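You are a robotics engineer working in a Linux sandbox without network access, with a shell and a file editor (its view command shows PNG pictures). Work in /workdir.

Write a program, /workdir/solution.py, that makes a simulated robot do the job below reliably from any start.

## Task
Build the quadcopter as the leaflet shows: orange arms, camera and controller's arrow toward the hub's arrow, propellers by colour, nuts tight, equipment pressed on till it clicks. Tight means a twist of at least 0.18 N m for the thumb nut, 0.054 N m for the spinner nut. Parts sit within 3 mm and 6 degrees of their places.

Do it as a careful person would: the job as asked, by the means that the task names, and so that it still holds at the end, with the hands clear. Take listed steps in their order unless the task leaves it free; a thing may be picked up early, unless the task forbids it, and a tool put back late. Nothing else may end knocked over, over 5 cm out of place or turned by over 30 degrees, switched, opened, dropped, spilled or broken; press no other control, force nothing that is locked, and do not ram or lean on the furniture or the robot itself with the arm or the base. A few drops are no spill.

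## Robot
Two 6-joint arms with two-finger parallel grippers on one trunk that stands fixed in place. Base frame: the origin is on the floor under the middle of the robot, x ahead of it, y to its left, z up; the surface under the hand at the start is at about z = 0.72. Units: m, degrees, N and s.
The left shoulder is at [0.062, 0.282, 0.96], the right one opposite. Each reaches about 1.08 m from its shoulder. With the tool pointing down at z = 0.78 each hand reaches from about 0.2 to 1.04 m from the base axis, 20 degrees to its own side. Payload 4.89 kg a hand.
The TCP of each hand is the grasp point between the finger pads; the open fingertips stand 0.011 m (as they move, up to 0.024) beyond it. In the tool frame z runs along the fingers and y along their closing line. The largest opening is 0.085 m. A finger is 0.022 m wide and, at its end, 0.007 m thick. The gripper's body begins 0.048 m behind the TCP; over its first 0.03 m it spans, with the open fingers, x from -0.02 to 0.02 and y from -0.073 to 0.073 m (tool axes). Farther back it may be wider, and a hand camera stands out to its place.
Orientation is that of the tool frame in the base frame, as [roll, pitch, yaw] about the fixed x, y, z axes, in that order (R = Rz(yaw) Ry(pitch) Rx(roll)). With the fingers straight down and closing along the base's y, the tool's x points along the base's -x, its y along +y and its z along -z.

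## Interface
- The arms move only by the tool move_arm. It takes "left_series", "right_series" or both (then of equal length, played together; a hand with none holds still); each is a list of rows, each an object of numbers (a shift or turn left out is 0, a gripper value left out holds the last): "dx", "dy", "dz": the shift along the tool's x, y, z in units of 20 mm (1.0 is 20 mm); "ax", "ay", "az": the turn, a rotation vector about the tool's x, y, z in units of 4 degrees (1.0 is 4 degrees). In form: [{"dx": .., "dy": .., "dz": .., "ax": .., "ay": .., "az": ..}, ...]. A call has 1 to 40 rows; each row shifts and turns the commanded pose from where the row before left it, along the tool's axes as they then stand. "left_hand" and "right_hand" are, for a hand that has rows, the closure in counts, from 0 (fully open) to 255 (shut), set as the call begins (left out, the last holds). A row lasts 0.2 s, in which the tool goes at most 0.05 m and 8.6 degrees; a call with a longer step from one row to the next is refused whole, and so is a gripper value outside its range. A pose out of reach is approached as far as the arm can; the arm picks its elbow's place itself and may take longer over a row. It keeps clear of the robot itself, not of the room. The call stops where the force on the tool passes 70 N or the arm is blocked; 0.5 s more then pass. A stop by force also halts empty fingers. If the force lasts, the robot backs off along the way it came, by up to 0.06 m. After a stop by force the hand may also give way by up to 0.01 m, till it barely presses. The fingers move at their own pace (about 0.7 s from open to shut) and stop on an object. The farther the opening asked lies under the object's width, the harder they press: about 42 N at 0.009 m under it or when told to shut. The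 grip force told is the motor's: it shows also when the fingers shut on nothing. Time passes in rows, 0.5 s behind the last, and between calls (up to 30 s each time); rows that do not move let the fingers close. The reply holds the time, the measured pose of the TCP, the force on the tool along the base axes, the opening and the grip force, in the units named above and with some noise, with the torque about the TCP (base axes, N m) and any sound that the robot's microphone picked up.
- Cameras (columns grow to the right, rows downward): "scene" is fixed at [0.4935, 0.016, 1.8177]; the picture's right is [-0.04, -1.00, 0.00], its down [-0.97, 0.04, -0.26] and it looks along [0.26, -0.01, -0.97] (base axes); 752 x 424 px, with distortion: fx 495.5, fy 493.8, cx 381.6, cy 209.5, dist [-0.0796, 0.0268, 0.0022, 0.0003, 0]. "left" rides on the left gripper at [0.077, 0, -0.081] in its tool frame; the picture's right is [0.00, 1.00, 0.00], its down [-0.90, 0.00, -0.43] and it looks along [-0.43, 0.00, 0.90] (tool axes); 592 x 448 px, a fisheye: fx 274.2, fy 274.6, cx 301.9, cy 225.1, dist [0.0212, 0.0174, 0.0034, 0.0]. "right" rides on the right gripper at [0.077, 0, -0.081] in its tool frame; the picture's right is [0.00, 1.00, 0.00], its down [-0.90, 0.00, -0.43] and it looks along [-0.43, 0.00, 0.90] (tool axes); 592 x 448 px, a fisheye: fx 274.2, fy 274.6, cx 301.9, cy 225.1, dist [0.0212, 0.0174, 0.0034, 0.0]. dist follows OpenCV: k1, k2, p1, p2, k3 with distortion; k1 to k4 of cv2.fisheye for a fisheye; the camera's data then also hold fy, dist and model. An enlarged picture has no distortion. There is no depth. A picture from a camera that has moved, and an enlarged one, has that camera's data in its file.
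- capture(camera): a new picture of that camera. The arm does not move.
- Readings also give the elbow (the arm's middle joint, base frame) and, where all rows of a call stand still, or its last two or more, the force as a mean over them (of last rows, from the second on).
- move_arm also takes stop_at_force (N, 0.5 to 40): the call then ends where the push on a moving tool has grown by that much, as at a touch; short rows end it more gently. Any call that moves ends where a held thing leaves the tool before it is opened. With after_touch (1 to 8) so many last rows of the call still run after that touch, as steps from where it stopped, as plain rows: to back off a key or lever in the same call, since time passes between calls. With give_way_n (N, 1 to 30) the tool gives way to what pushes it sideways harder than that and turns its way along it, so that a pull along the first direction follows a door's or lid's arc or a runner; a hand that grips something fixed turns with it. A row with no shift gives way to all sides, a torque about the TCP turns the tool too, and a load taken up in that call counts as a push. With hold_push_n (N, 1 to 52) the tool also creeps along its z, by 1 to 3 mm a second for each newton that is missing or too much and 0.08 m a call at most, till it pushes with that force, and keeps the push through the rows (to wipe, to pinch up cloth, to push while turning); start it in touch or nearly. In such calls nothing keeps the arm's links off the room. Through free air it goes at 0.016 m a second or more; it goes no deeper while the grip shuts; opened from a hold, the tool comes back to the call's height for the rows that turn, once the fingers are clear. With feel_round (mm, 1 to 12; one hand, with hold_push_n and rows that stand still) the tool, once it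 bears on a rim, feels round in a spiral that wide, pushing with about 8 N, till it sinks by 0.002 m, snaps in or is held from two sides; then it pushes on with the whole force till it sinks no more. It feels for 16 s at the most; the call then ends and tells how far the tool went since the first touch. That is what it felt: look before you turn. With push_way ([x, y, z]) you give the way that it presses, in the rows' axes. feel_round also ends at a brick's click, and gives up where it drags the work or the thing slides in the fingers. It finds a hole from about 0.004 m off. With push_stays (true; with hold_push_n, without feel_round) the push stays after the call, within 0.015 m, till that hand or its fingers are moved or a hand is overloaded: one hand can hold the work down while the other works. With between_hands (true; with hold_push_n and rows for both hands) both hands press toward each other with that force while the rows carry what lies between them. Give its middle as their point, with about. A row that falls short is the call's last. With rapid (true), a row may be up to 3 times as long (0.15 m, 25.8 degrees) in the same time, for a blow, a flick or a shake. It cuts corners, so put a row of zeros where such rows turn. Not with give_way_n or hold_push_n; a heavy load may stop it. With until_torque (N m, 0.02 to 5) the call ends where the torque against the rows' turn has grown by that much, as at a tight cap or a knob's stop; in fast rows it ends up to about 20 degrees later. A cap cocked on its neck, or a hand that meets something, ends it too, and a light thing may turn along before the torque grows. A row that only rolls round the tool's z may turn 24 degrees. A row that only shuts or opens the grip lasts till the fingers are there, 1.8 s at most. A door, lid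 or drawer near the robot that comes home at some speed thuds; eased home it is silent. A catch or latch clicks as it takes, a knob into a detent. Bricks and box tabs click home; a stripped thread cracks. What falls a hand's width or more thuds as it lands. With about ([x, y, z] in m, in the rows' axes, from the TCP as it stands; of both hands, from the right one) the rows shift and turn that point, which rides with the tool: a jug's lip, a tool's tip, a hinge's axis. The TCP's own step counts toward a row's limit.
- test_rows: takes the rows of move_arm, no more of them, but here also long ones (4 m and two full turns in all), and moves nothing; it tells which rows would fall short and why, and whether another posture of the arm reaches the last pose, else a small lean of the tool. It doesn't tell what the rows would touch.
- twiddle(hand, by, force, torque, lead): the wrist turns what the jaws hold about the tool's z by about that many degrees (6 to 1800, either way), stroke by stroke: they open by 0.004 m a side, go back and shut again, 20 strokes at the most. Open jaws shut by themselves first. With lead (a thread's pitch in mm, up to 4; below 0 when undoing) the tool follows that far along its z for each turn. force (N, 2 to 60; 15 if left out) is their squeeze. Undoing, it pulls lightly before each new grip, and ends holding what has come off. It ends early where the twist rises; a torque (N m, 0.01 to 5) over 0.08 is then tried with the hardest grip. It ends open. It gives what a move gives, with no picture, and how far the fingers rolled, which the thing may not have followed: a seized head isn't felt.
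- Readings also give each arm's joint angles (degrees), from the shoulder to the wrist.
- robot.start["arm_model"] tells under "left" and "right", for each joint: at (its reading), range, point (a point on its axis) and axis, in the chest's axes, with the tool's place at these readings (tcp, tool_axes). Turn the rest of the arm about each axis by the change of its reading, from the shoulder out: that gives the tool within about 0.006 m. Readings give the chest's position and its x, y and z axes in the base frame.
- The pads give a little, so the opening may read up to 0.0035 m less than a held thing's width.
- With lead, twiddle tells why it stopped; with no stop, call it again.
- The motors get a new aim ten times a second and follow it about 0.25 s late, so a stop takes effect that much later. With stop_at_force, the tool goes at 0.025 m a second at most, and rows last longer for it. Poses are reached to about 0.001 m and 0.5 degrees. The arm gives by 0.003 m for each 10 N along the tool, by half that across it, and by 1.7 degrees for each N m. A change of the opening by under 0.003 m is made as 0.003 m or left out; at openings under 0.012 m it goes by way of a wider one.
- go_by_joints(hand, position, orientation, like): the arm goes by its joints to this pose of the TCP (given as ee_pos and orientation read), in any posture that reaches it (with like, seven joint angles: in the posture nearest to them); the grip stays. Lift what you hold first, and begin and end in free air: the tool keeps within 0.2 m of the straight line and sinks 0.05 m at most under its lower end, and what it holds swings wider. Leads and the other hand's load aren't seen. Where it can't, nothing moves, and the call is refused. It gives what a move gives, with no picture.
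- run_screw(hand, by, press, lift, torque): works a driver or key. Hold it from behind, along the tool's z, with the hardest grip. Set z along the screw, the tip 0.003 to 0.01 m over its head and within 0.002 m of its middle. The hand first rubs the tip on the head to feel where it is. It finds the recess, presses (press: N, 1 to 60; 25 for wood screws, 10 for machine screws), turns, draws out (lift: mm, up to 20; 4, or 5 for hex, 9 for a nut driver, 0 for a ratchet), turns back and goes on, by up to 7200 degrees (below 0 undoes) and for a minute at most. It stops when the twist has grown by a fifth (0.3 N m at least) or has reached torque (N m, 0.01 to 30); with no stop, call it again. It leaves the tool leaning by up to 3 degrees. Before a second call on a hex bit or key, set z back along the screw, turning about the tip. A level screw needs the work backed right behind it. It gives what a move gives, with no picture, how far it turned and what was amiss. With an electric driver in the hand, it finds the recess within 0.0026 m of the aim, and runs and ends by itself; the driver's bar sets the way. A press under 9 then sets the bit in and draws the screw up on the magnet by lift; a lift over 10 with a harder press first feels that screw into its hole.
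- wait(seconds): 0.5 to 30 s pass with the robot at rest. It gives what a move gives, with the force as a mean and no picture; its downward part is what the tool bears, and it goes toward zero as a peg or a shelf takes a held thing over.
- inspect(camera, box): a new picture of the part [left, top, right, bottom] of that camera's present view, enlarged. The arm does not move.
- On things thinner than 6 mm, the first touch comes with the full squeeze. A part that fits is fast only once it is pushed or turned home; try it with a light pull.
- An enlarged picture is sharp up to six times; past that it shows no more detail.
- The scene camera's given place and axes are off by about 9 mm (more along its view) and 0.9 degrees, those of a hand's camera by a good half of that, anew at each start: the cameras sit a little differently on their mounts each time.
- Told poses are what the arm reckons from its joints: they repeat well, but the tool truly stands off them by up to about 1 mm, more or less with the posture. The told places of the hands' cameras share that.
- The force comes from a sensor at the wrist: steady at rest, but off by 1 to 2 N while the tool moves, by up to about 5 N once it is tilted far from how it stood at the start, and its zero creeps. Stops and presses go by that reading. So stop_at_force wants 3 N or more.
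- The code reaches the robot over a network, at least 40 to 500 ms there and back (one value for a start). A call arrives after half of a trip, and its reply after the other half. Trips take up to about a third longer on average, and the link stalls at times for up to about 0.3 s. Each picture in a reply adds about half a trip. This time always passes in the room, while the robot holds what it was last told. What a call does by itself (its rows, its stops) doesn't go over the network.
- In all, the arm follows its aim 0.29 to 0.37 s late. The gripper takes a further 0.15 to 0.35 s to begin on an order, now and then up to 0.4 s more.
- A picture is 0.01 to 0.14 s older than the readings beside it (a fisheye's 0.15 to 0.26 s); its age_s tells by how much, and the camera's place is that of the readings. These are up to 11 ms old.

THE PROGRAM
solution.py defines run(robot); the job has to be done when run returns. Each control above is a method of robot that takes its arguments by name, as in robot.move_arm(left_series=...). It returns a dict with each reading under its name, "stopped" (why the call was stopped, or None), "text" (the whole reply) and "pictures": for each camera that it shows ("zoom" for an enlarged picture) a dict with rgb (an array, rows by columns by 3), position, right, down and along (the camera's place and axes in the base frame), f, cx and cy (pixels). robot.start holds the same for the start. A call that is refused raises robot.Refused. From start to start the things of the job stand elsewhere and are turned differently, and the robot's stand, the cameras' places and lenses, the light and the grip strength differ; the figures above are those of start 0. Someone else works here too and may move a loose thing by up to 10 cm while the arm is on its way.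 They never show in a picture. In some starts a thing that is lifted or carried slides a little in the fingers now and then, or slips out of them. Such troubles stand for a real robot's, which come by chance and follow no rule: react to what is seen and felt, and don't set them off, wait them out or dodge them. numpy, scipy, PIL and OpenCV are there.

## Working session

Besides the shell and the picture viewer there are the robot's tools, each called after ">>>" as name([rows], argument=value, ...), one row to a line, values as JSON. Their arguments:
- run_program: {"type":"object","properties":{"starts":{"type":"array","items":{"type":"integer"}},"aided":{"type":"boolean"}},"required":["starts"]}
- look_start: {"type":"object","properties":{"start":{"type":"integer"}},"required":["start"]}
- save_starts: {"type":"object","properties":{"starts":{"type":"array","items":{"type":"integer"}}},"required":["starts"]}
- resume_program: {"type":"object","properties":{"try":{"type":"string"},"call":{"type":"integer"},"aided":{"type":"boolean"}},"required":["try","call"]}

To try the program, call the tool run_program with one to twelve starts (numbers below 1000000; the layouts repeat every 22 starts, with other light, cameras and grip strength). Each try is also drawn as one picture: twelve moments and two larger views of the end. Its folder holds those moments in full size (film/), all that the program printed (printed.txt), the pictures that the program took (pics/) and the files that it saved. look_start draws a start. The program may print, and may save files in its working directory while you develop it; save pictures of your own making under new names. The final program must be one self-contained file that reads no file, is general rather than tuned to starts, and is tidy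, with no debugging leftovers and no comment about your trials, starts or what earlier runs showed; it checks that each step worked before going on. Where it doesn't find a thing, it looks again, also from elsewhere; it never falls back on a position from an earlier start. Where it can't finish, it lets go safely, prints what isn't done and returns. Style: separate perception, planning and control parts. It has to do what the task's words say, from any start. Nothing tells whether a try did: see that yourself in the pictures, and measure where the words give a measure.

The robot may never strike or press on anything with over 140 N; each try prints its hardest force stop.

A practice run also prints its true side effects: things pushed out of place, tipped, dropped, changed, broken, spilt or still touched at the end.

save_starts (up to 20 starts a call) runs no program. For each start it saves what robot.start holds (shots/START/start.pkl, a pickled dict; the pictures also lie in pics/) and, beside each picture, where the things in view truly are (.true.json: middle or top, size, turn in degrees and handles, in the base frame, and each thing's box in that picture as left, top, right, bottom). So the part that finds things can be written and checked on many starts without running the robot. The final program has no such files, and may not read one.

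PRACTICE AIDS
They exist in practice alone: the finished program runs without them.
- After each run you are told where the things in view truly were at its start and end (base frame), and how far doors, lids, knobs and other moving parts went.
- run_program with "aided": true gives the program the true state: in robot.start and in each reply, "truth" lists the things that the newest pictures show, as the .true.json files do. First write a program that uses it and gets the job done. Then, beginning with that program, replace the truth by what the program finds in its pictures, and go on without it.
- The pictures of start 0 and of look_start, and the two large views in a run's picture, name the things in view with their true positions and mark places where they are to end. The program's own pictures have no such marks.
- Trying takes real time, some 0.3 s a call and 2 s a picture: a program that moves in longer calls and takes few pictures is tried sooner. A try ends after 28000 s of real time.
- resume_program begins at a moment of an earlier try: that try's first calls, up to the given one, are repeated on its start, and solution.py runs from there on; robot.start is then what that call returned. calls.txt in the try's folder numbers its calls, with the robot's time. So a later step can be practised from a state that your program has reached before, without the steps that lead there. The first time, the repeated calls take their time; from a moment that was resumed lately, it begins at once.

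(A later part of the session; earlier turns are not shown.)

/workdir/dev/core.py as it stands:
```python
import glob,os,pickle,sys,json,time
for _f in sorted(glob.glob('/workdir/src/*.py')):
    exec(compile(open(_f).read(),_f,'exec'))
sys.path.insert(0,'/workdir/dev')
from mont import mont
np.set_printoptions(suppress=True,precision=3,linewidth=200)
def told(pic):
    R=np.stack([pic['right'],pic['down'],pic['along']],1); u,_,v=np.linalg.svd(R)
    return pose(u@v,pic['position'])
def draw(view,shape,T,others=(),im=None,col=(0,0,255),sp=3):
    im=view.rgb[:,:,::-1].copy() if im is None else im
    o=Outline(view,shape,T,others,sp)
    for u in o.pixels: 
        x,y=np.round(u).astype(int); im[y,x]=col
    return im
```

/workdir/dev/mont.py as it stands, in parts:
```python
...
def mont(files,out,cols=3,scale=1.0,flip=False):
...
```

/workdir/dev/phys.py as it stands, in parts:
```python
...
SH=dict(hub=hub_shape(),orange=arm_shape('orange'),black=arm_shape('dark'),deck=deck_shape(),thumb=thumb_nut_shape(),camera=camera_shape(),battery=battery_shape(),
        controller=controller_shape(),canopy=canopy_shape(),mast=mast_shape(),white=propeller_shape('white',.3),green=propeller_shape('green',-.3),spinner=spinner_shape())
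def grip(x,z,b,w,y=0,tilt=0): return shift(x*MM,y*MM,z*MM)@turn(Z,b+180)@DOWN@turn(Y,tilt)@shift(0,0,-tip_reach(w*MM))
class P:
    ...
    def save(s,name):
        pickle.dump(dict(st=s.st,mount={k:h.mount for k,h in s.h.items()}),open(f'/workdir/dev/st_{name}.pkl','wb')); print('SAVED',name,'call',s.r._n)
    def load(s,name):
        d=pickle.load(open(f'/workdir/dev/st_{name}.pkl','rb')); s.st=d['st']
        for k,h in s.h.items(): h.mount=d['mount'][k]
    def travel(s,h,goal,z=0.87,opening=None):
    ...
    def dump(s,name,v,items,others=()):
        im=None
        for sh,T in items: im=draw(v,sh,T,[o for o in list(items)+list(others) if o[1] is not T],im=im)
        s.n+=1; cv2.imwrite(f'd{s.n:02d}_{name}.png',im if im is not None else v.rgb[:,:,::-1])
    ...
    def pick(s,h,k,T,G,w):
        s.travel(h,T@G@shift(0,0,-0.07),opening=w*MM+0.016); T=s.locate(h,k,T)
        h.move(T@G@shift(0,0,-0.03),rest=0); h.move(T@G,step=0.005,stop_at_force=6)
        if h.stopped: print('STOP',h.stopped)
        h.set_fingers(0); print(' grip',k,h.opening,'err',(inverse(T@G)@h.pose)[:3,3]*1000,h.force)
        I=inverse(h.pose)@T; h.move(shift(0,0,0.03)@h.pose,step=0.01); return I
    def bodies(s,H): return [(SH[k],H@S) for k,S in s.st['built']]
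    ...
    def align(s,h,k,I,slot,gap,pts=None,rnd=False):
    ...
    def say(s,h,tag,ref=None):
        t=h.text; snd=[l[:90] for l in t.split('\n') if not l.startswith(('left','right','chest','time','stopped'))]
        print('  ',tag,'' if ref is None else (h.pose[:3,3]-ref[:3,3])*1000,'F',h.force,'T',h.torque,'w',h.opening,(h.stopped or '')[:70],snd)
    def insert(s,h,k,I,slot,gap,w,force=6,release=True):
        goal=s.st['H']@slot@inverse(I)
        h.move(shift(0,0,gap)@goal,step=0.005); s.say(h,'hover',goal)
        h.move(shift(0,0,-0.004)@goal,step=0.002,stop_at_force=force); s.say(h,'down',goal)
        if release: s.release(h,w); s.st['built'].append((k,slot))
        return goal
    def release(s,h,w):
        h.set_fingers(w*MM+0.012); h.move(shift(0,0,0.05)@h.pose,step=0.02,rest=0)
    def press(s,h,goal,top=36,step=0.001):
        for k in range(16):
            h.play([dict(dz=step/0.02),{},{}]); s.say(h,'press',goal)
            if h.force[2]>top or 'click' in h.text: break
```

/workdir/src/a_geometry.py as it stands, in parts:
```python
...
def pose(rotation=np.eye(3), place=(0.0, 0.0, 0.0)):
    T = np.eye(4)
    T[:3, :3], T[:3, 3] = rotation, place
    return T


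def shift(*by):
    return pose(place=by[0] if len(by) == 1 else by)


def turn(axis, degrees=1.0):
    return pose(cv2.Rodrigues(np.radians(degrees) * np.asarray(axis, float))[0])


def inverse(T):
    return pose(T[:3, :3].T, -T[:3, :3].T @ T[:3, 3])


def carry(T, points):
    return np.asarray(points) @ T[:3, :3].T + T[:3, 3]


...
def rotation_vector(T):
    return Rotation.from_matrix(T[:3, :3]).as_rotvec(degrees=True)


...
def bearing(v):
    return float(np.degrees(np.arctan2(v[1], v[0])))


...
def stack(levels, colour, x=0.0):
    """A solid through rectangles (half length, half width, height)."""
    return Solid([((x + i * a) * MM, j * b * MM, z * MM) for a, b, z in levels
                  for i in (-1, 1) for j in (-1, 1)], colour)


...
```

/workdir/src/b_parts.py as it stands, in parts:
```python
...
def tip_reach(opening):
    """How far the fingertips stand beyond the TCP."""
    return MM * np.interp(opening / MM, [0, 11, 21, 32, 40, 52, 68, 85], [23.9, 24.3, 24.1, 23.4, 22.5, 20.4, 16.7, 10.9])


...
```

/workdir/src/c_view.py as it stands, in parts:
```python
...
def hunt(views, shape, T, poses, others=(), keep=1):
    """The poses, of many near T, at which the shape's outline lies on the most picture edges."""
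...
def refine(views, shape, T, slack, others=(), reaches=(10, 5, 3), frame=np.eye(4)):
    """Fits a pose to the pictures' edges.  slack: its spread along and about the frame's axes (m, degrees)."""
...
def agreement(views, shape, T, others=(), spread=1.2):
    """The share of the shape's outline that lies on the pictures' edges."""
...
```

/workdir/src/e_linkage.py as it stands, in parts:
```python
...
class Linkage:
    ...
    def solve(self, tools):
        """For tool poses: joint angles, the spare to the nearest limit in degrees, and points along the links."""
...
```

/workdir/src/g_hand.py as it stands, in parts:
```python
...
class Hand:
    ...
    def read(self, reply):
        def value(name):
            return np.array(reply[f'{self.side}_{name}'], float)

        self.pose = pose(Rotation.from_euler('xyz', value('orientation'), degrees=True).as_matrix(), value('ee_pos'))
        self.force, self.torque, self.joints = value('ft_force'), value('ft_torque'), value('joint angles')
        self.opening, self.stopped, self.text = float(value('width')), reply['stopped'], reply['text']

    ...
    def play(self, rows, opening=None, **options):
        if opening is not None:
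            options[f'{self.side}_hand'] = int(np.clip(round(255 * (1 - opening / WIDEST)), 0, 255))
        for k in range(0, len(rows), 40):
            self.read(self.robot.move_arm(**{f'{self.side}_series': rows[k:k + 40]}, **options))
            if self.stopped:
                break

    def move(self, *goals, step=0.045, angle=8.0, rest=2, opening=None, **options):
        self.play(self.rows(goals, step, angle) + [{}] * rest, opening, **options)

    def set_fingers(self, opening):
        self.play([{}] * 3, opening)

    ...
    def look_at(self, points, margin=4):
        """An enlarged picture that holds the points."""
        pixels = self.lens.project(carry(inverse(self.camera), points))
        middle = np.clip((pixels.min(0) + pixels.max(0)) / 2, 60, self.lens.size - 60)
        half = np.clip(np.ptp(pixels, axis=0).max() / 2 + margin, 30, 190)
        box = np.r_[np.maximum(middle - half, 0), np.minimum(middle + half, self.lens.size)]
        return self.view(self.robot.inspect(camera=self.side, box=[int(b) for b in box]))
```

```bash
cd /workdir; cut -c1-200 runs/013_start6/printed.txt | head -60; python3 -c "
import sys,glob; sys.path.insert(0,'dev'); from mont import mont
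f=sorted(glob.glob('runs/013_start6/d*.png')); mont([g for g in f if 'loc' not in g],'v/m.png',3,0.8)"
```

```text
 locate camera [ 0.873 -0.278  0.721] -149.61612269248727 q 0.61
 grip camera 0.0219 err [-0.306 -0.137  0.802] [ 0.1 -0.4  0.3]
 align camera inhand [-0.042 -0.073  0.076] [-0.237  0.169  0.312] q 0.68 asm [ 0.133  0.831 -1.072] [-0.013  0.027 -0.326] q 0.5
   hover [0.228 0.433 4.999] F [0.1 0.  0. ] T [0.   0.01 0.01] w 0.0219  []
   down [ 0.128 -0.367  2.799] F [-0.3 -0.3  0.9] T [0.06 0.02 0.01] w 0.0219 stopped in row 3 (right hand): the force on the tool changed by as muc []
SAVED cameraon call 14
   press [ 0.128 -0.267  2.799] F [-0.1 -0.4  2.7] T [0.06 0.   0.01] w 0.0219  []
   press [ 0.228 -0.167  2.699] F [-0.6 -0.3  5.3] T [0.01 0.02 0.01] w 0.0219  []
   press [ 0.328 -0.067  2.599] F [-1.  -0.5  7.8] T [-0.01  0.06  0.01] w 0.0219  []
   press [0.328 0.033 2.499] F [-1.7 -0.9 10.3] T [0.01 0.05 0.02] w 0.0219  []
   press [0.428 0.433 2.399] F [-2.2 -1.1 12.6] T [-0.01  0.09  0.02] w 0.0219  []
   press [0.528 0.533 2.299] F [-2.5 -1.4 14.9] T [-0.03  0.13  0.01] w 0.0219  []
   press [0.328 0.233 1.199] F [-4.3  0.3 14.9] T [-0.02  0.17  0.01] w 0.0219  ['heard: snap']
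   press [0.428 0.233 1.199] F [-3.  -1.4 17.3] T [-0.06  0.19  0.02] w 0.0219  []
   press [0.528 0.333 1.199] F [-3.  -1.3 17.1] T [-0.07  0.16  0.04] w 0.0219  []
   press [0.628 0.233 1.099] F [-3.9  0.4 19.4] T [-0.03  0.2   0.03] w 0.0219  []
   press [0.828 0.433 0.999] F [-3.9 -1.7 22. ] T [-0.1   0.26  0.05] w 0.0219  []
   press [0.828 0.533 1.299] F [-4.8  0.1 23.8] T [-0.05  0.29  0.05] w 0.0219  []
   press [0.828 0.433 1.199] F [-2.9  0.5 25.9] T [-0.03  0.26  0.05] w 0.0219  []
   press [0.928 0.433 0.999] F [-3.7  0.  28.2] T [-0.03  0.24  0.03] w 0.0219  []
   press [1.028 0.633 0.899] F [-4.1 -2.3 30.4] T [-0.08  0.18  0.05] w 0.0219  []
   press [ 1.228  0.533 -0.101] F [-4.5 -0.4 30.8] T [-0.04  0.21  0.05] w 0.0219  []
SAVED camera call 33
 locate battery [0.775 0.13  0.721] -66.86522956273473 q 0.65
 grip battery 0.03 err [ 0.318 -0.016  0.342] [ 0.1 -0.4  0.6]
 align battery inhand [ 0.282 -0.075  0.152] [-0.05   0.117 -0.   ] q 0.68 asm [1.356 0.226 1.26 ] [-0.124 -0.011  0.42 ] q 0.52
   hover [-0.322 -0.458  4.861] F [-0.4  0.3  0.3] T [-0.06 -0.06 -0.01] w 0.03  []
   down [-0.022 -0.258  2.061] F [-0.4 -0.2  1.3] T [ 0.01 -0.09 -0.01] w 0.03 stopped in row 4 (left hand): the force on the tool changed by as much []
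SAVED batteryon call 44
   press [ 0.078 -0.258  1.961] F [-0.5  0.2  3.4] T [ 0.02 -0.07  0.  ] w 0.03  []
   press [ 0.178 -0.358  1.861] F [-1.2  0.7  5.9] T [ 0.02 -0.08  0.01] w 0.03  []
   press [ 0.178 -0.458  1.861] F [-1.6  1.3  8. ] T [ 0.03 -0.06  0.  ] w 0.03  []
   press [ 0.278 -0.158  1.761] F [-1.4 -0.5 10.2] T [-0.02 -0.09 -0.01] w 0.03  []
   press [ 0.378 -0.358  1.761] F [-2.4  2.1 12.8] T [ 0.04 -0.04 -0.01] w 0.03  []
   press [ 0.378 -0.258  1.661] F [-2.3  0.  14.6] T [ 0.01 -0.04  0.  ] w 0.03  []
   press [ 0.378 -0.158  1.661] F [-2.2  0.2 14.8] T [ 0.05 -0.02  0.  ] w 0.03  []
   press [ 0.578 -0.458  1.761] F [-3.3  2.6 17.2] T [ 0.06  0.   -0.01] w 0.03  []
   press [-0.122 -0.358  0.861] F [-3.8  3.8 20. ] T [ 0.13  0.02 -0.01] w 0.03  ['heard: snap']
   press [-0.122 -0.458  0.861] F [-3.7  3.7 19.8] T [0.1  0.03 0.01] w 0.03  []
   press [-0.122 -0.558  0.861] F [-4.3  4.2 22.2] T [0.12 0.04 0.03] w 0.03  []
   press [-0.022 -0.558  0.861] F [-3.8  1.7 24.2] T [0.14 0.07 0.04] w 0.03  []
   press [-0.022 -0.558  0.861] F [-4.3  2.1 26.5] T [0.12 0.06 0.04] w 0.03  []
   press [-0.022 -0.658  0.761] F [-4.6  2.6 28.8] T [0.11 0.1  0.04] w 0.03  []
   press [ 0.178 -0.758  0.261] F [-5.2  3.2 30.7] T [0.1  0.02 0.02] w 0.03  []
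   press [ 0.478 -0.658 -0.939] F [-4.4  2.9 30.4] T [0.12 0.05 0.03] w 0.03  []
SAVED battery call 63
 locate controller [ 0.84  -0.148  0.721] 59.43418289172554 q 0.56
 grip controller 0.0279 err [-0.483 -0.715  0.287] [0.2 0.1 0.4]
 align controller inhand [ 0.387 -0.676 -0.157] [-0.122 -0.452  0.359] q 0.57 asm [ 0.819 -0.408 -0.314] [ 0.017  0.04  -0.256] q 0.44
   hover [-0.297  0.246  4.763] F [-0.1 -0.3 -0.5] T [0.04 0.   0.01] w 0.0279  []
   down [-0.197  0.346  1.963] F [0.4 0.1 0.5] T [-0.01  0.06  0.01] w 0.0279 stopped in row 4 (right hand): the force on the tool changed by as muc []
SAVED controlleron call 74
   press [-0.197  0.346  1.863] F [0.2 0.3 2.5] T [-0.04  0.04  0.02] w 0.0279  []
   press [-0.097  0.446  1.863] F [-0.2 -0.2  4.9] T [-0.02  0.07  0.02] w 0.0279  []
   press [0.103 0.546 1.763] F [-0.8 -0.4  7.6] T [-0.01  0.06  0.02] w 0.0279  []
   press [0.103 0.646 1.763] F [ 0.7 -0.2  9.4] T [-0.02  0.08  0.02] w 0.0279  []
   press [0.103 0.746 1.663] F [ 0.  -0.5 11.7] T [-0.02  0.04  0.02] w 0.0279  []
   press [0.103 0.846 1.663] F [-0.5 -0.8 14.2] T [-0.04  0.08  0.03] w 0.0279  []
   press [-0.097  0.346  0.763] F [-3.6 -2.  15.8] T [0.   0.1  0.02] w 0.0279  ['heard: snap']
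   press [0.003 0.446 0.763] F [-4.1 -2.1 17.5] T [-0.03  0.1   0.04] w 0.0279  []
```

View /workdir/v/m.png

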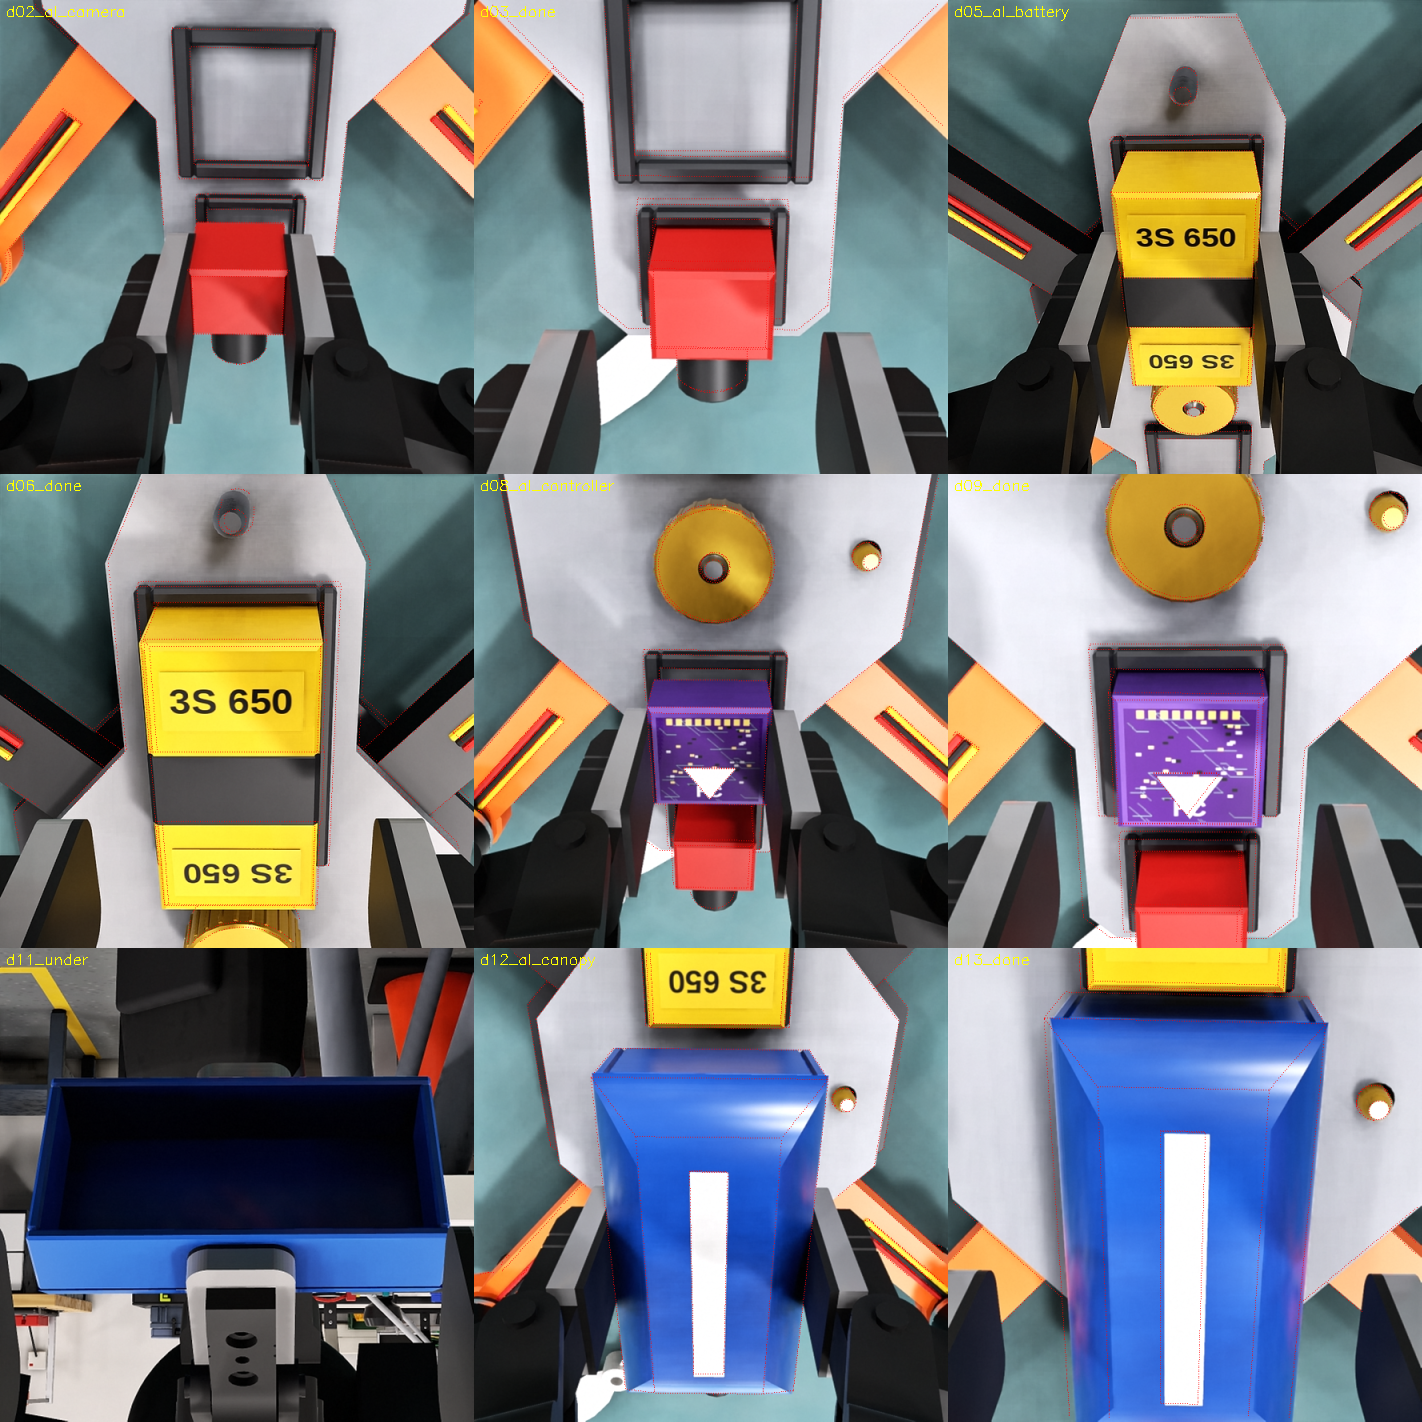

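```bash
cd /workdir
python3 - <<'E'
s=open('dev/phys.py').read()
s=s.replace("'click' in h.text","'snap' in h.text")
s+='''    def align2(s,h,k,I,slot,gap,part,pts):
        """align to one built part (index), fitted by itself"""
        sh=SH[k]; H=s.st['H']; A=SH[s.st['built'][part][0]]; TA=H@s.st['built'][part][1]; rest=[b for i,b in enumerate(s.bodies(H)) if i!=part]
        s.travel(h,shift(0,0,gap)@TA@slot@inverse(I),z=0.88)
        v=h.look_at(np.vstack([carry(h.pose@I,pts),carry(TA@slot,pts)]),10)
        g=np.linspace(-3e-3,3e-3,13); T=h.pose@I
        T=hunt([v],sh,T,[h.pose@shift(x,y,0)@I for x in g for y in g/2],[(A,TA)])[0]
        T=refine([v],sh,T,(2e-3,1e-3,3e-4,1,1,1),[(A,TA)],frame=h.pose)
        T2=hunt([v],A,TA,[shift(x,y,0)@TA for x in g*1.5 for y in g*1.5],[(sh,T)]+rest)[0]
        T2=refine([v],A,T2,(2e-3,2e-3,4e-4,.1,.1,1),[(sh,T)]+rest)
        I2=inverse(h.pose)@T; E=inverse(TA)@T2
        print(' align',k,'inhand',(I2[:3,3]-I[:3,3])*1000,rotation_vector(I2@inverse(I)),'q',round(agreement([v],sh,T,[(A,T2)]),2),'arm',E[:3,3]*1000,rotation_vector(E),'q',round(agreement([v],A,T2,[(sh,T)]+rest),2))
        s.dump('al_'+k,v,[(sh,T),(A,T2)],rest); s.st['built'][part]=(s.st['built'][part][0],inverse(H)@T2); return I2,inverse(H)@T2@slot
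'''
open('dev/phys.py','w').write(s)
E
cat > solution.py <<'E'
import sys; sys.path.insert(0,'/workdir/dev')
from phys import *
def run(robot):
    p=P(robot); L,R=p.h['left'],p.h['right']; p.load('canopy')
    p.st['H']=shift(0.488,-0.088,0.72)@turn(Z,-3.8); b=p.st['built']
    pts=np.array([[-.03,-.03,0],[.03,.03,0],[-.03,.03,0],[.03,-.03,0]]); h=R
    for k,c,yaw,part in (('white',(0.634,-0.144),133-180,2),('green',(0.589,-0.318),-2,1),('white',(0.621,-0.257),-16,3),('green',(0.592,-0.423),153-180,4)):
        T=shift(*c,0.72)@turn(Z,yaw); G=grip(0,1.5,180,14.8)
        I=p.pick(h,k,T,G,14.8); slot=shift(0.097,0,0.0501)@turn(Z,90 if part in (2,4) else -90)
        I,slot=p.align2(h,k,I,slot,0.028,part,pts); g=p.insert(h,k,I,slot,0.023,14.8,force=4); 
        v=h.look_at(carry(p.st['H']@slot,pts)); p.dump('done',v,p.bodies(p.st['H']))
    p.save('props')
    I=p.pick(h,'spinner',shift(0.82,-0.261,0.72),grip(0,2,180,18),18)
    I,slot=p.align2(h,'spinner',I,shift(0.097,0,0.061)@turn(Z,45),0.016,2,pts); g=p.insert(h,'spinner',I,slot,0.012,18,force=3,release=False); p.save('nuton')
    for k in range(5):
        h.read(robot.twiddle(hand='right',by=720,force=15,torque=0.07,lead=1.0)); p.say(h,'tw',g)
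        v=h.look_at(carry(p.st['H']@slot,pts)); p.dump('tw',v,[])
        if h.stopped: break
E
python3 -c "import solution"
```

```text
(no output)
```

>>> resume_program(try="013_start6", call=223, aided=true)

```text
start 6: the program ran to its end; ended at 830 s after 69 calls; force stops 0; side effects: none; picture: runs/014_start6/film.png
truly, at the start (base frame, m): quadcopter hub middle [0.738, -0.004, 0.743], turned 2.0 degrees; motor arm middle [0.606, 0.054, 0.748], turned 87.0 degrees; motor arm middle [0.438, 0.237, 0.748], turned 7.0 degrees; motor arm middle [0.721, 0.316, 0.755], turned -175.0 degrees; motor arm middle [0.585, 0.347, 0.748], turned 70.0 degrees; top deck middle [0.885, 0.353, 0.74], turned 0.0 degrees; small propeller middle [0.634, -0.144, 0.725], turned 133.0 degrees; small propeller middle [0.589, -0.318, 0.725], turned -2.0 degrees; small propeller middle [0.621, -0.257, 0.725], turned -16.0 degrees; small propeller middle [0.592, -0.423, 0.725], turned 153.0 degrees; thumb nut middle [0.863, 0.112, 0.726], turned -108.0 degrees; flight controller middle [0.84, -0.148, 0.727], turned 150.0 degrees; small battery middle [0.775, 0.131, 0.731], turned 23.0 degrees; nose camera middle [0.868, -0.281, 0.731], turned -59.0 degrees; snap canopy middle [0.907, -0.449, 0.734], turned -84.0 degrees; compass mast middle [1.032, -0.295, 0.734], turned 107.0 degrees
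truly, at the end (base frame, m): quadcopter hub middle [0.488, -0.088, 0.743], turned 86.0 degrees; motor arm middle [0.545, -0.035, 0.755], turned 44.0 degrees; motor arm middle [0.541, -0.147, 0.755], turned -47.0 degrees; motor arm middle [0.434, -0.031, 0.755], turned 134.0 degrees; motor arm middle [0.43, -0.141, 0.755], turned -136.0 degrees; top deck middle [0.481, -0.087, 0.757], turned 87.0 degrees; small propeller middle [0.572, -0.18, 0.776], turned -136.0 degrees; small propeller middle [0.579, -0.003, 0.776], turned -46.0 degrees; small propeller middle [0.402, 0.003, 0.776], turned 44.0 degrees; small propeller middle [0.397, -0.174, 0.776], turned 134.0 degrees; thumb nut middle [0.488, -0.088, 0.759], turned -134.0 degrees; small battery middle [0.435, -0.085, 0.764], turned 87.0 degrees; nose camera middle [0.574, -0.093, 0.764], turned 86.0 degrees; snap canopy middle [0.511, -0.089, 0.767], turned -94.0 degrees; compass mast middle [1.032, -0.295, 0.734], turned 107.0 degrees; spinner nut middle [0.842, -0.208, 0.729], turned 173.0 degrees
 [0.01 0.03 0.02] w 0.0147 stopped in row 13 (right hand): the force on the tool changed by as mu []
 locate green [ 0.59  -0.318  0.72 ] -1.7292812721293196 q 0.66
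 grip green 0.0147 err [-0.089 -0.203 -0.207] [0.7 0.  0. ]
 align green inhand [-0.162 -0.035  0.014] [-0.314 -0.718 -0.175] q 0.43 arm [-0.057 -0.065 -0.118] [-0.008 -0.002 -0.153] q 0.55
   hover [-0.159  0.442 22.869] F [ 0.4 -0.4 -0.1] T [0.04 0.06 0.01] w 0.0147  []
   down [ 0.341 -0.358  1.069] F [-0.5  0.3  0.5] T [-0.02  0.    0.02] w 0.0147 stopped in row 14 (right hand): the force on the tool changed by as mu []
 locate white [ 0.621 -0.257  0.72 ] -16.17190419408202 q 0.71
 grip white 0.0147 err [-0.134 -0.057 -0.619] [0.1 0.2 0.1]
 align white inhand [0.132 0.024 0.067] [ 0.083 -0.27  -0.029] q 0.4 arm [-0.909  0.418 -0.16 ] [-0.017  0.004  0.005] q 0.54
   hover [-0.249  0.147 22.958] F [ 0.7  0.7 -0.1] T [-0.1   0.11  0.02] w 0.0147  []
   down [-0.149  0.447  1.058] F [0.1 0.  0.9] T [0.   0.   0.01] w 0.0147 stopped in row 14 (right hand): the force on the tool changed by as mu []
 locate green [ 0.593 -0.423  0.72 ] -26.818787415426584 q 0.66
 grip green 0.0147 err [ 0.013 -0.871  0.359] [ 0.1 -0.3 -0.2]
 align green inhand [ 0.55  -0.647  0.088] [-0.613 -0.58  -0.219] q 0.43 arm [-0.379  0.553 -0.174] [ 0.013  0.005 -0.277] q 0.61
   hover [-0.572  0.457 23.135] F [0.5 0.1 0. ] T [-0.02  0.09  0.02] w 0.0147  []
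   down [-0.172 -0.443  1.335] F [0.2 0.4 0.1] T [-0.05  0.05  0.02] w 0.0147 stopped in row 14 (right hand): the force on the tool changed by as mu []
SAVED props call 54
 locate spinner [ 0.82  -0.261  0.72 ] -3.422209683207087 q 0.3
 grip spinner 0.0177 err [0.49  0.043 0.08 ] [0.3 0.5 0.1]
 align spinner inhand [ 0.197 -0.005  0.113] [-0.018 -0.333  0.   ] q 0.45 arm [-0.245  0.297  0.004] [ 0.022  0.015 -0.328] q 0.5
   hover [-0.085  0.368 11.954] F [0.8 0.2 0.1] T [-0.03  0.13  0.01] w 0.0177  []
   down [0.215 0.168 5.854] F [0.5 0.  0.4] T [-0.03  0.07  0.02] w 0.0177 stopped in row 5 (right hand): the force on the tool changed by as muc []
SAVED nuton call 64
   tw [ 0.215 -0.032  4.854] F [-0.2  0.1 -0.8] T [-0.02  0.    0.  ] w 0.0276  ['fingers rolled: 720.0', 'strokes: 6']
   tw [-0.085 -0.032  4.354] F [ 0.4  0.  -0.2] T [0.   0.09 0.01] w 0.0267  ['fingers rolled: 720.0', 'strokes: 6']
   tw [0.415 0.068 3.654] F [-0.1  0.5 -0.3] T [-0.08  0.01  0.01] w 0.0261 the twist at the wrist rose to the torque asked for ['fingers rolled: 681.0', 'strokes: 7']
```

```bash
cd /workdir; cut -c1-200 runs/014_start6/printed.txt | head -24; python3 -c "
import sys,glob; sys.path.insert(0,'dev'); from mont import mont
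f=sorted(glob.glob('runs/014_start6/d*.png')); mont(f[:6]+f[12:18],'v/m.png',4,0.7)"
```

```text
 locate white [ 0.634 -0.143  0.72 ] -47.16011947797776 q 0.68
 grip white 0.0147 err [-0.461  0.256  0.016] [ 0.2 -0.2  0. ]
 align white inhand [-0.557  0.347  0.047] [-0.175 -0.057 -0.019] q 0.41 arm [ 0.736  0.244 -0.21 ] [ 0.009  0.01  -0.755] q 0.56
   hover [ 0.058  0.144 23.37 ] F [0.2 0.4 0.2] T [-0.06  0.05  0.02] w 0.0147  []
   down [-0.142  0.644  0.87 ] F [0.  0.2 1.5] T [0.01 0.03 0.02] w 0.0147 stopped in row 13 (right hand): the force on the tool changed by as mu []
 locate green [ 0.59  -0.318  0.72 ] -1.7292812721293196 q 0.66
 grip green 0.0147 err [-0.089 -0.203 -0.207] [0.7 0.  0. ]
 align green inhand [-0.162 -0.035  0.014] [-0.314 -0.718 -0.175] q 0.43 arm [-0.057 -0.065 -0.118] [-0.008 -0.002 -0.153] q 0.55
   hover [-0.159  0.442 22.869] F [ 0.4 -0.4 -0.1] T [0.04 0.06 0.01] w 0.0147  []
   down [ 0.341 -0.358  1.069] F [-0.5  0.3  0.5] T [-0.02  0.    0.02] w 0.0147 stopped in row 14 (right hand): the force on the tool changed by as mu []
 locate white [ 0.621 -0.257  0.72 ] -16.17190419408202 q 0.71
 grip white 0.0147 err [-0.134 -0.057 -0.619] [0.1 0.2 0.1]
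 align white inhand [0.132 0.024 0.067] [ 0.083 -0.27  -0.029] q 0.4 arm [-0.909  0.418 -0.16 ] [-0.017  0.004  0.005] q 0.54
   hover [-0.249  0.147 22.958] F [ 0.7  0.7 -0.1] T [-0.1   0.11  0.02] w 0.0147  []
   down [-0.149  0.447  1.058] F [0.1 0.  0.9] T [0.   0.   0.01] w 0.0147 stopped in row 14 (right hand): the force on the tool changed by as mu []
 locate green [ 0.593 -0.423  0.72 ] -26.818787415426584 q 0.66
 grip green 0.0147 err [ 0.013 -0.871  0.359] [ 0.1 -0.3 -0.2]
 align green inhand [ 0.55  -0.647  0.088] [-0.613 -0.58  -0.219] q 0.43 arm [-0.379  0.553 -0.174] [ 0.013  0.005 -0.277] q 0.61
   hover [-0.572  0.457 23.135] F [0.5 0.1 0. ] T [-0.02  0.09  0.02] w 0.0147  []
   down [-0.172 -0.443  1.335] F [0.2 0.4 0.1] T [-0.05  0.05  0.02] w 0.0147 stopped in row 14 (right hand): the force on the tool changed by as mu []
SAVED props call 54
 locate spinner [ 0.82  -0.261  0.72 ] -3.422209683207087 q 0.3
 grip spinner 0.0177 err [0.49  0.043 0.08 ] [0.3 0.5 0.1]
 align spinner inhand [ 0.197 -0.005  0.113] [-0.018 -0.333  0.   ] q 0.45 arm [-0.245  0.297  0.004] [ 0.022  0.015 -0.328] q 0.5
```

View /workdir/v/m.png

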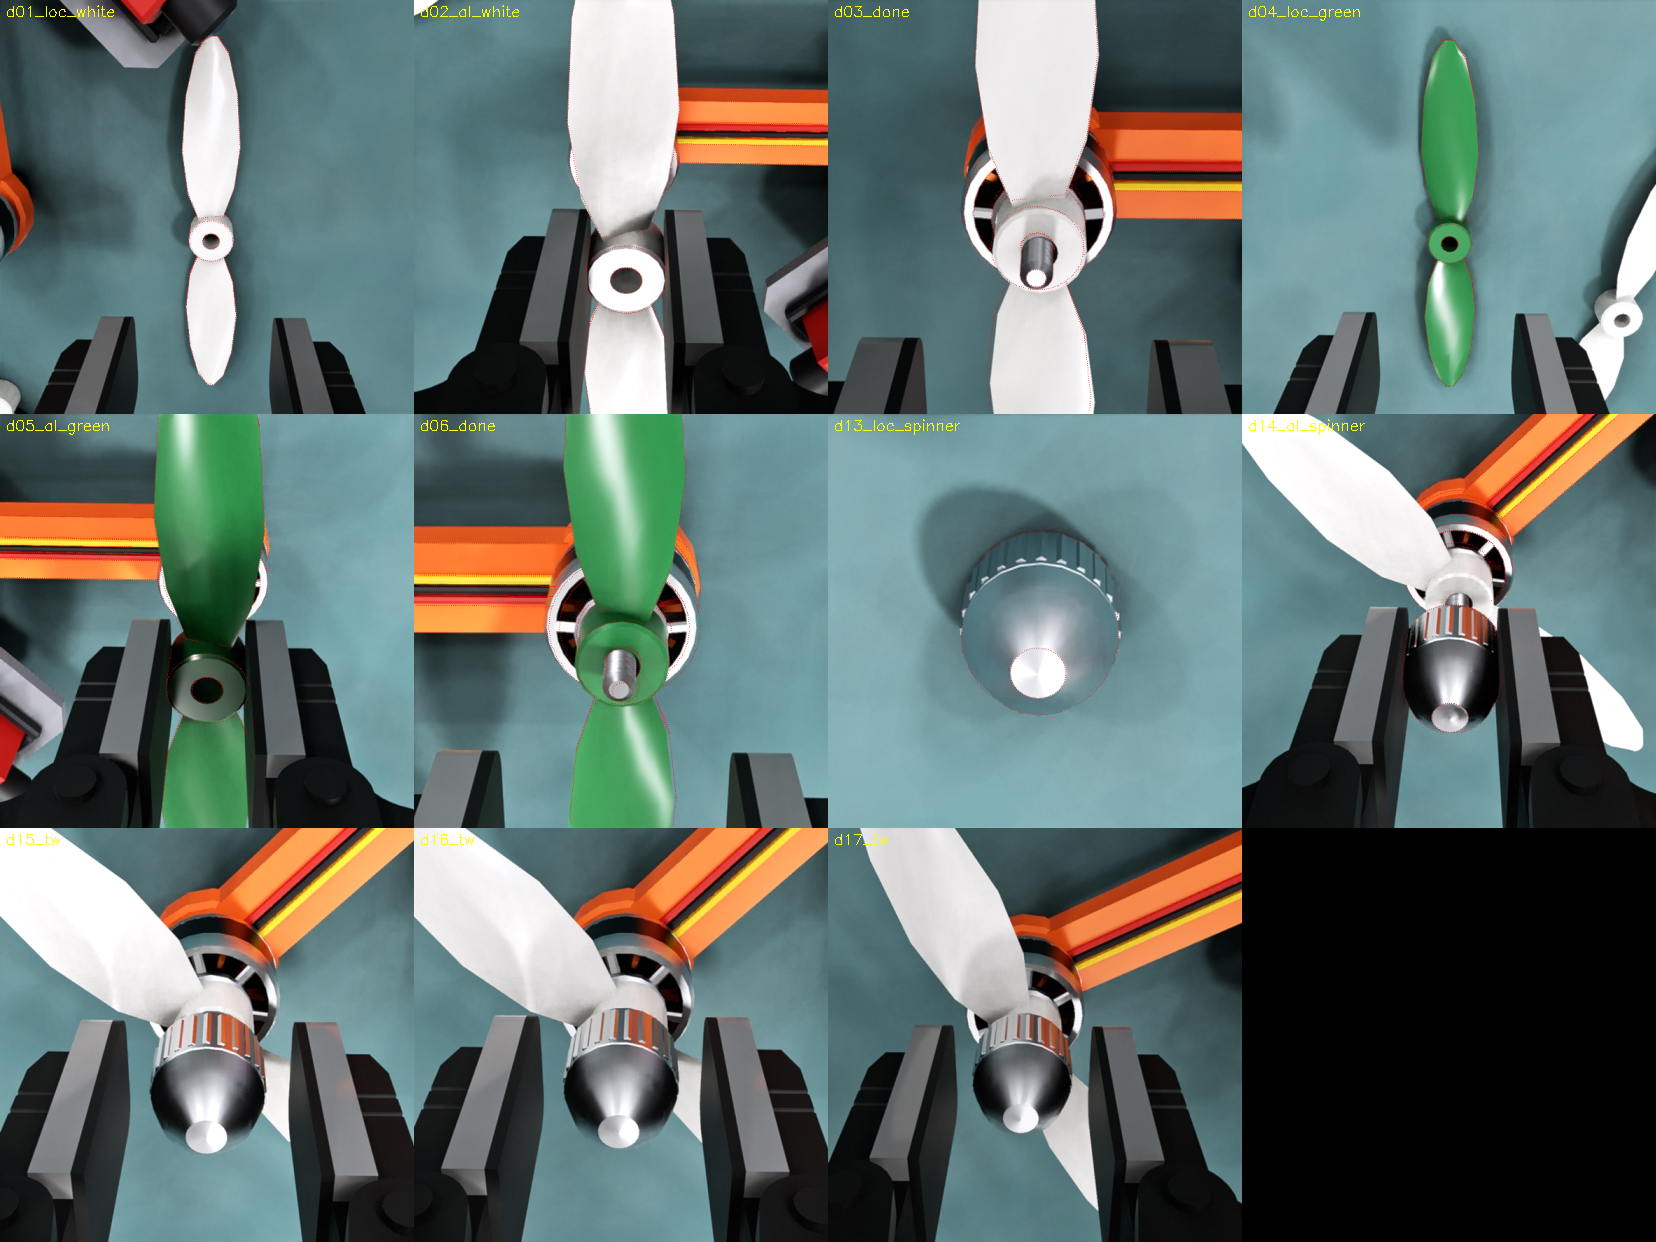

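```bash
cd /workdir
cat >> dev/phys.py <<'E'
    def lying(s,h,k,c,tilt,yaws=(0,60)):
        sh=SH[k]; vs=[]
        for yaw in yaws:
            Rm=turn(Z,yaw)@turn(Y,-25)@DOWN; s.travel(h,shift(c)@Rm@shift(0,0,-0.10),z=0.85); vs.append(h.look_at(np.array(c)+sh.radius*1.3*np.vstack([np.eye(3),-np.eye(3)])))
        best=[]; g=np.linspace(-.005,.005,9)
        for a in range(0,360,20):
            T=turn(Z,a)@turn(Y,tilt); T=shift(c[0],c[1],0.72-carry(T,sh.points)[:,2].min())@shift(*-carry(T,sh.middle)[:2],0)@T
            T=hunt(vs,sh,T,[shift(x,y,0)@T for x in g for y in g])[0]; T=refine(vs,sh,T,(3e-3,3e-3,3e-4,.3,.3,15),reaches=(16,8,4)); best.append((agreement(vs,sh,T),T))
        best.sort(key=lambda b:-b[0]); print([(round(q,2),round(bearing(T[:3,2]))) for q,T in best[:8]]); T=best[0][1]
        for v in vs: s.dump('ly',v,[(sh,T)])
        pickle.dump((vs,T),open(f'lying_{k}_{s.n}.pkl','wb')); return T
    def regrip(s,h,k,T,G,w,Tn,spot):
        s.travel(h,T@G@shift(0,0,-0.05),opening=w*MM+0.016,z=0.9); h.move(T@G,step=0.005,stop_at_force=5); s.say(h,'at',T@G); h.set_fingers(0); s.say(h,'grip',T@G)
        I=inverse(h.pose)@T; h.move(shift(0,0,0.03)@h.pose,step=0.01)
        c=[shift(*spot,0)@turn(Z,a)@Tn for a in range(0,360,15)]; q,sp,links=h.linkage.solve([C@inverse(I) for C in c])
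        sc=np.minimum(sp/10,(links[:,:,2].min(1)-0.72-0.06)*100); C=c[sc.argmax()]; print('put',sc.max(),q[sc.argmax()]); g=C@inverse(I)
        s.travel(h,shift(0,0,0.015)@g,z=0.9); v=h.look_at(carry(h.pose@I,SH[k].points),10); s.dump('held',v,[(SH[k],h.pose@I)])
        h.move(shift(0,0,-0.003)@g,step=0.002,stop_at_force=3); s.say(h,'put',g); h.set_fingers(w*MM+0.016); h.move(shift(0,0,0.002)@h.pose@shift(0,0,-0.04),step=0.01)
        v=h.look_at(carry(C,SH[k].points),10); s.dump('put',v,[(SH[k],C)]); return C
E
cat > solution.py <<'E'
import sys; sys.path.insert(0,'/workdir/dev')
from phys import *
def side(x,z,phi,w):
    a=-(np.cos(np.radians(phi))*Z-np.sin(np.radians(phi))*X); xt=np.sin(np.radians(phi))*Z+np.cos(np.radians(phi))*X
    return pose(np.stack([xt,np.cross(a,xt),a],1),(x*MM,0,z*MM))@shift(0,0,-tip_reach(w*MM))
def run(robot):
    p=P(robot); L,R=p.h['left'],p.h['right']; p.load('nuton'); h=R; g=h.pose.copy(); b=p.st['built']
    pts=np.array([[-.03,-.03,0],[.03,.03,0],[-.03,.03,0],[.03,-.03,0]])
    for tq in (0.08,0.1,0.13,0.17,0.22,0.3):
        h.read(robot.twiddle(hand='right',by=120,force=15,torque=tq,lead=0.8)); p.say(h,f'tw {tq}',g)
        if 'crack' in h.text: break
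    h.move(shift(0,0,0.05)@h.pose)
    T=p.lying(h,'spinner',(0.775,-0.206,0.729),90)
    C=p.regrip(h,'spinner',T,side(2.3,11.2,62,18),18,shift(0,0,0.72),(0.68,-0.33))
    I=p.pick(h,'spinner',shift(C[:3,3]),grip(0,2,180,18),18)
    I,slot=p.align2(h,'spinner',I,shift(0.097,0,0.062)@turn(Z,-45),0.015,1,pts); g=p.insert(h,'spinner',I,slot,0.011,18,force=3,release=False); p.save('nut2on')
    for k in range(8):
        d=-h.joints[6]-170 if k==0 else 0
        h.set_fingers(0); n=int((172-h.joints[6])/24); t0=h.torque.copy()
        h.play([dict(az=6,dz=0.8/15/20)]*n,until_torque=0.07); p.say(h,f'turn {n*24} j {h.joints[6]}',g)
        if h.stopped: h.play([{}]*3); p.say(h,'rest',g); break
        h.set_fingers(0.028); n=int((h.joints[6]+172)/24); h.play([dict(az=-6)]*n)
    p.release(h,18)
    T=p.lying(h,'mast',(1.032,-0.295,0.734),82.6,(-15,25))
    G=shift(0,0,0.044)@turn(Z,0)@side(0,0,125,31)@shift(0,0,0.008)@turn(Z,180)
    C=p.regrip(h,'mast',T,G,31,shift(0,0,T[2,3])@turn(Y,82.6),(0.7,-0.33))
    C=p.regrip(h,'mast',C,shift(0,0,0.044)@side(0,0,45,31)@shift(0,0,0.006),31,shift(0,0,0.72),(0.68,-0.3))
    I=p.pick(h,'mast',shift(C[:3,3]),grip(0,38,180,31),31); slot=shift(-0.098,0,0.033)
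    I=p.align(h,'mast',I,slot,0.017,pts); g=p.insert(h,'mast',I,slot,0.014,31,force=4,release=False); p.save('maston'); p.press(h,g); p.release(h,31)
    p.dump('end',h.look_at(carry(p.st['H']@slot,pts*2)),[])
E
python3 -c "import solution"; tail -1 runs/014_start6/calls.txt
```

```text
292 830.3 s inspect
```

>>> resume_program(try="014_start6", call=292, aided=true)

```text
start 6: the program ran to its end; ended at 1126 s after 109 calls; force stops 0; side effects: none; picture: runs/015_start6/film.png
truly, at the start (base frame, m): quadcopter hub middle [0.738, -0.004, 0.743], turned 2.0 degrees; motor arm middle [0.606, 0.054, 0.748], turned 87.0 degrees; motor arm middle [0.438, 0.237, 0.748], turned 7.0 degrees; motor arm middle [0.721, 0.316, 0.755], turned -175.0 degrees; motor arm middle [0.585, 0.347, 0.748], turned 70.0 degrees; top deck middle [0.885, 0.353, 0.74], turned 0.0 degrees; small propeller middle [0.634, -0.144, 0.725], turned 133.0 degrees; small propeller middle [0.589, -0.318, 0.725], turned -2.0 degrees; small propeller middle [0.621, -0.257, 0.725], turned -16.0 degrees; small propeller middle [0.592, -0.423, 0.725], turned 153.0 degrees; thumb nut middle [0.863, 0.112, 0.726], turned -108.0 degrees; flight controller middle [0.84, -0.148, 0.727], turned 150.0 degrees; small battery middle [0.775, 0.131, 0.731], turned 23.0 degrees; nose camera middle [0.868, -0.281, 0.731], turned -59.0 degrees; snap canopy middle [0.907, -0.449, 0.734], turned -84.0 degrees; compass mast middle [1.032, -0.295, 0.734], turned 107.0 degrees
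truly, at the end (base frame, m): quadcopter hub middle [0.488, -0.088, 0.743], turned 86.0 degrees; motor arm middle [0.546, -0.035, 0.755], turned 44.0 degrees; motor arm middle [0.54, -0.147, 0.755], turned -48.0 degrees; motor arm middle [0.435, -0.03, 0.755], turned 134.0 degrees; motor arm middle [0.43, -0.141, 0.755], turned -136.0 degrees; top deck middle [0.481, -0.087, 0.757], turned 86.0 degrees; small propeller middle [0.571, -0.181, 0.776], turned -137.0 degrees; small propeller middle [0.58, -0.003, 0.776], turned -54.0 degrees; small propeller middle [0.403, 0.003, 0.776], turned 44.0 degrees; small propeller middle [0.397, -0.173, 0.776], turned 134.0 degrees; small battery middle [0.436, -0.084, 0.764], turned 86.0 degrees; nose camera middle [0.574, -0.093, 0.764], turned 86.0 degrees; snap canopy middle [0.511, -0.089, 0.767], turned -94.0 degrees; compass mast middle [0.39, -0.081, 0.779], turned -81.0 degrees; spinner nut middle [0.842, -0.208, 0.729], turned 173.0 degrees; spinner nut middle [0.579, -0.003, 0.793], turned -33.0 degrees
196  0.148 -2.078] F [0.4 0.1 2.7] T [0.09 0.15 0.02] w 0.018  []
   turn 336 j 172.1 [-0.096 -0.252 -3.578] F [0.4 0.  2.3] T [-0.02  0.1   0.04] w 0.0168  []
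   turn 336 j -145.3 [-0.396  0.148 -3.978] F [ 1.  -0.2  1. ] T [-0.04  0.14 -0.02] w 0.0171 stopped in row 3 (right hand): the torque grew by the amount asked; th []
   rest [-0.396  0.148 -3.978] F [1.4 0.5 0.8] T [-0.12  0.17  0.01] w 0.0171  []
[(np.float64(0.33), 6), (np.float64(0.17), 8), (np.float64(0.06), 35), (np.float64(0.06), -18), (np.float64(0.03), 179), (np.float64(0.03), -141), (np.float64(0.03), 161), (np.float64(0.03), -159)]
   at [-0.809  0.178 -0.57 ] F [6.3 0.6 1.3] T [-0.09  0.87  0.05] w 0.0471  []
   grip [-0.809  0.178 -0.57 ] F [6.3 0.4 1.2] T [-0.06  0.87  0.07] w 0.0315  []
put 3.833603207570866 [  5.017  49.504 107.664 187.617 121.14   41.244]
   put [-0.606  0.141  0.128] F [ 5.6  2.5 -0.3] T [-0.26  0.62 -0.51] w 0.0315 stopped in row 11 (right hand): the force on the tool changed by as mu []
   at [-0.788 -0.312 -0.858] F [-3.8 -1.1  0.5] T [ 0.08 -0.46 -0.27] w 0.0468  []
   grip [-0.788 -0.312 -0.858] F [-3.6 -1.3  0.5] T [ 0.1  -0.44 -0.27] w 0.0315  []
put 4.682919360834598 [-10.918  51.372  71.699  83.591  66.829  25.631]
   put [-0.211  0.211  1.496] F [-4.3 -1.   0.9] T [ 0.09 -0.45 -0.36] w 0.0315 stopped in row 9 (right hand): the force on the tool changed by as muc []
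 locate mast [ 0.68 -0.3   0.72] -3.909312801954184 q 0.37
 grip mast 0.0315 err [ 0.194  0.217 -0.115] [ 1.  -0.1  0.3]
 align mast inhand [ 0.03   0.325 -0.026] [-0.156 -0.076 -0.137] q 0.42 asm [ 0.204 -1.424 -0.102] [ 0.01   0.001 -1.072] q 0.43
   hover [-0.386  0.261 14.247] F [ 1.4  0.4 -0.2] T [-0.06  0.23  0.01] w 0.0315  []
   down [ 0.114 -0.039  0.847] F [ 1.  -0.1  0.6] T [-0.01  0.13  0.02] w 0.0315 stopped in row 10 (right hand): the force on the tool changed by as mu []
SAVED maston call 100
   press [ 0.114 -0.039  0.747] F [0.7 0.  2.8] T [-0.06  0.15  0.01] w 0.0315  []
   press [0.314 0.061 0.747] F [ 0.2 -0.6  5.5] T [-0.03  0.17  0.02] w 0.0315  []
   press [0.414 0.061 0.647] F [-0.3 -0.8  8.1] T [-0.08  0.2   0.01] w 0.0315  []
   press [0.614 0.161 0.547] F [-1.1 -1.3 10.8] T [-0.08  0.2   0.02] w 0.0315  []
   press [0.414 0.361 0.547] F [-1.8 -1.7 13.5] T [-0.1   0.24  0.02] w 0.0315  []
   press [0.214 0.461 0.347] F [-0.3 -1.6 15.9] T [-0.08  0.21  0.01] w 0.0315  []
   press [ 0.514  0.161 -0.653] F [-2.9 -3.1 16.9] T [-0.05  0.24 -0.01] w 0.0315  ['heard: snap']
```

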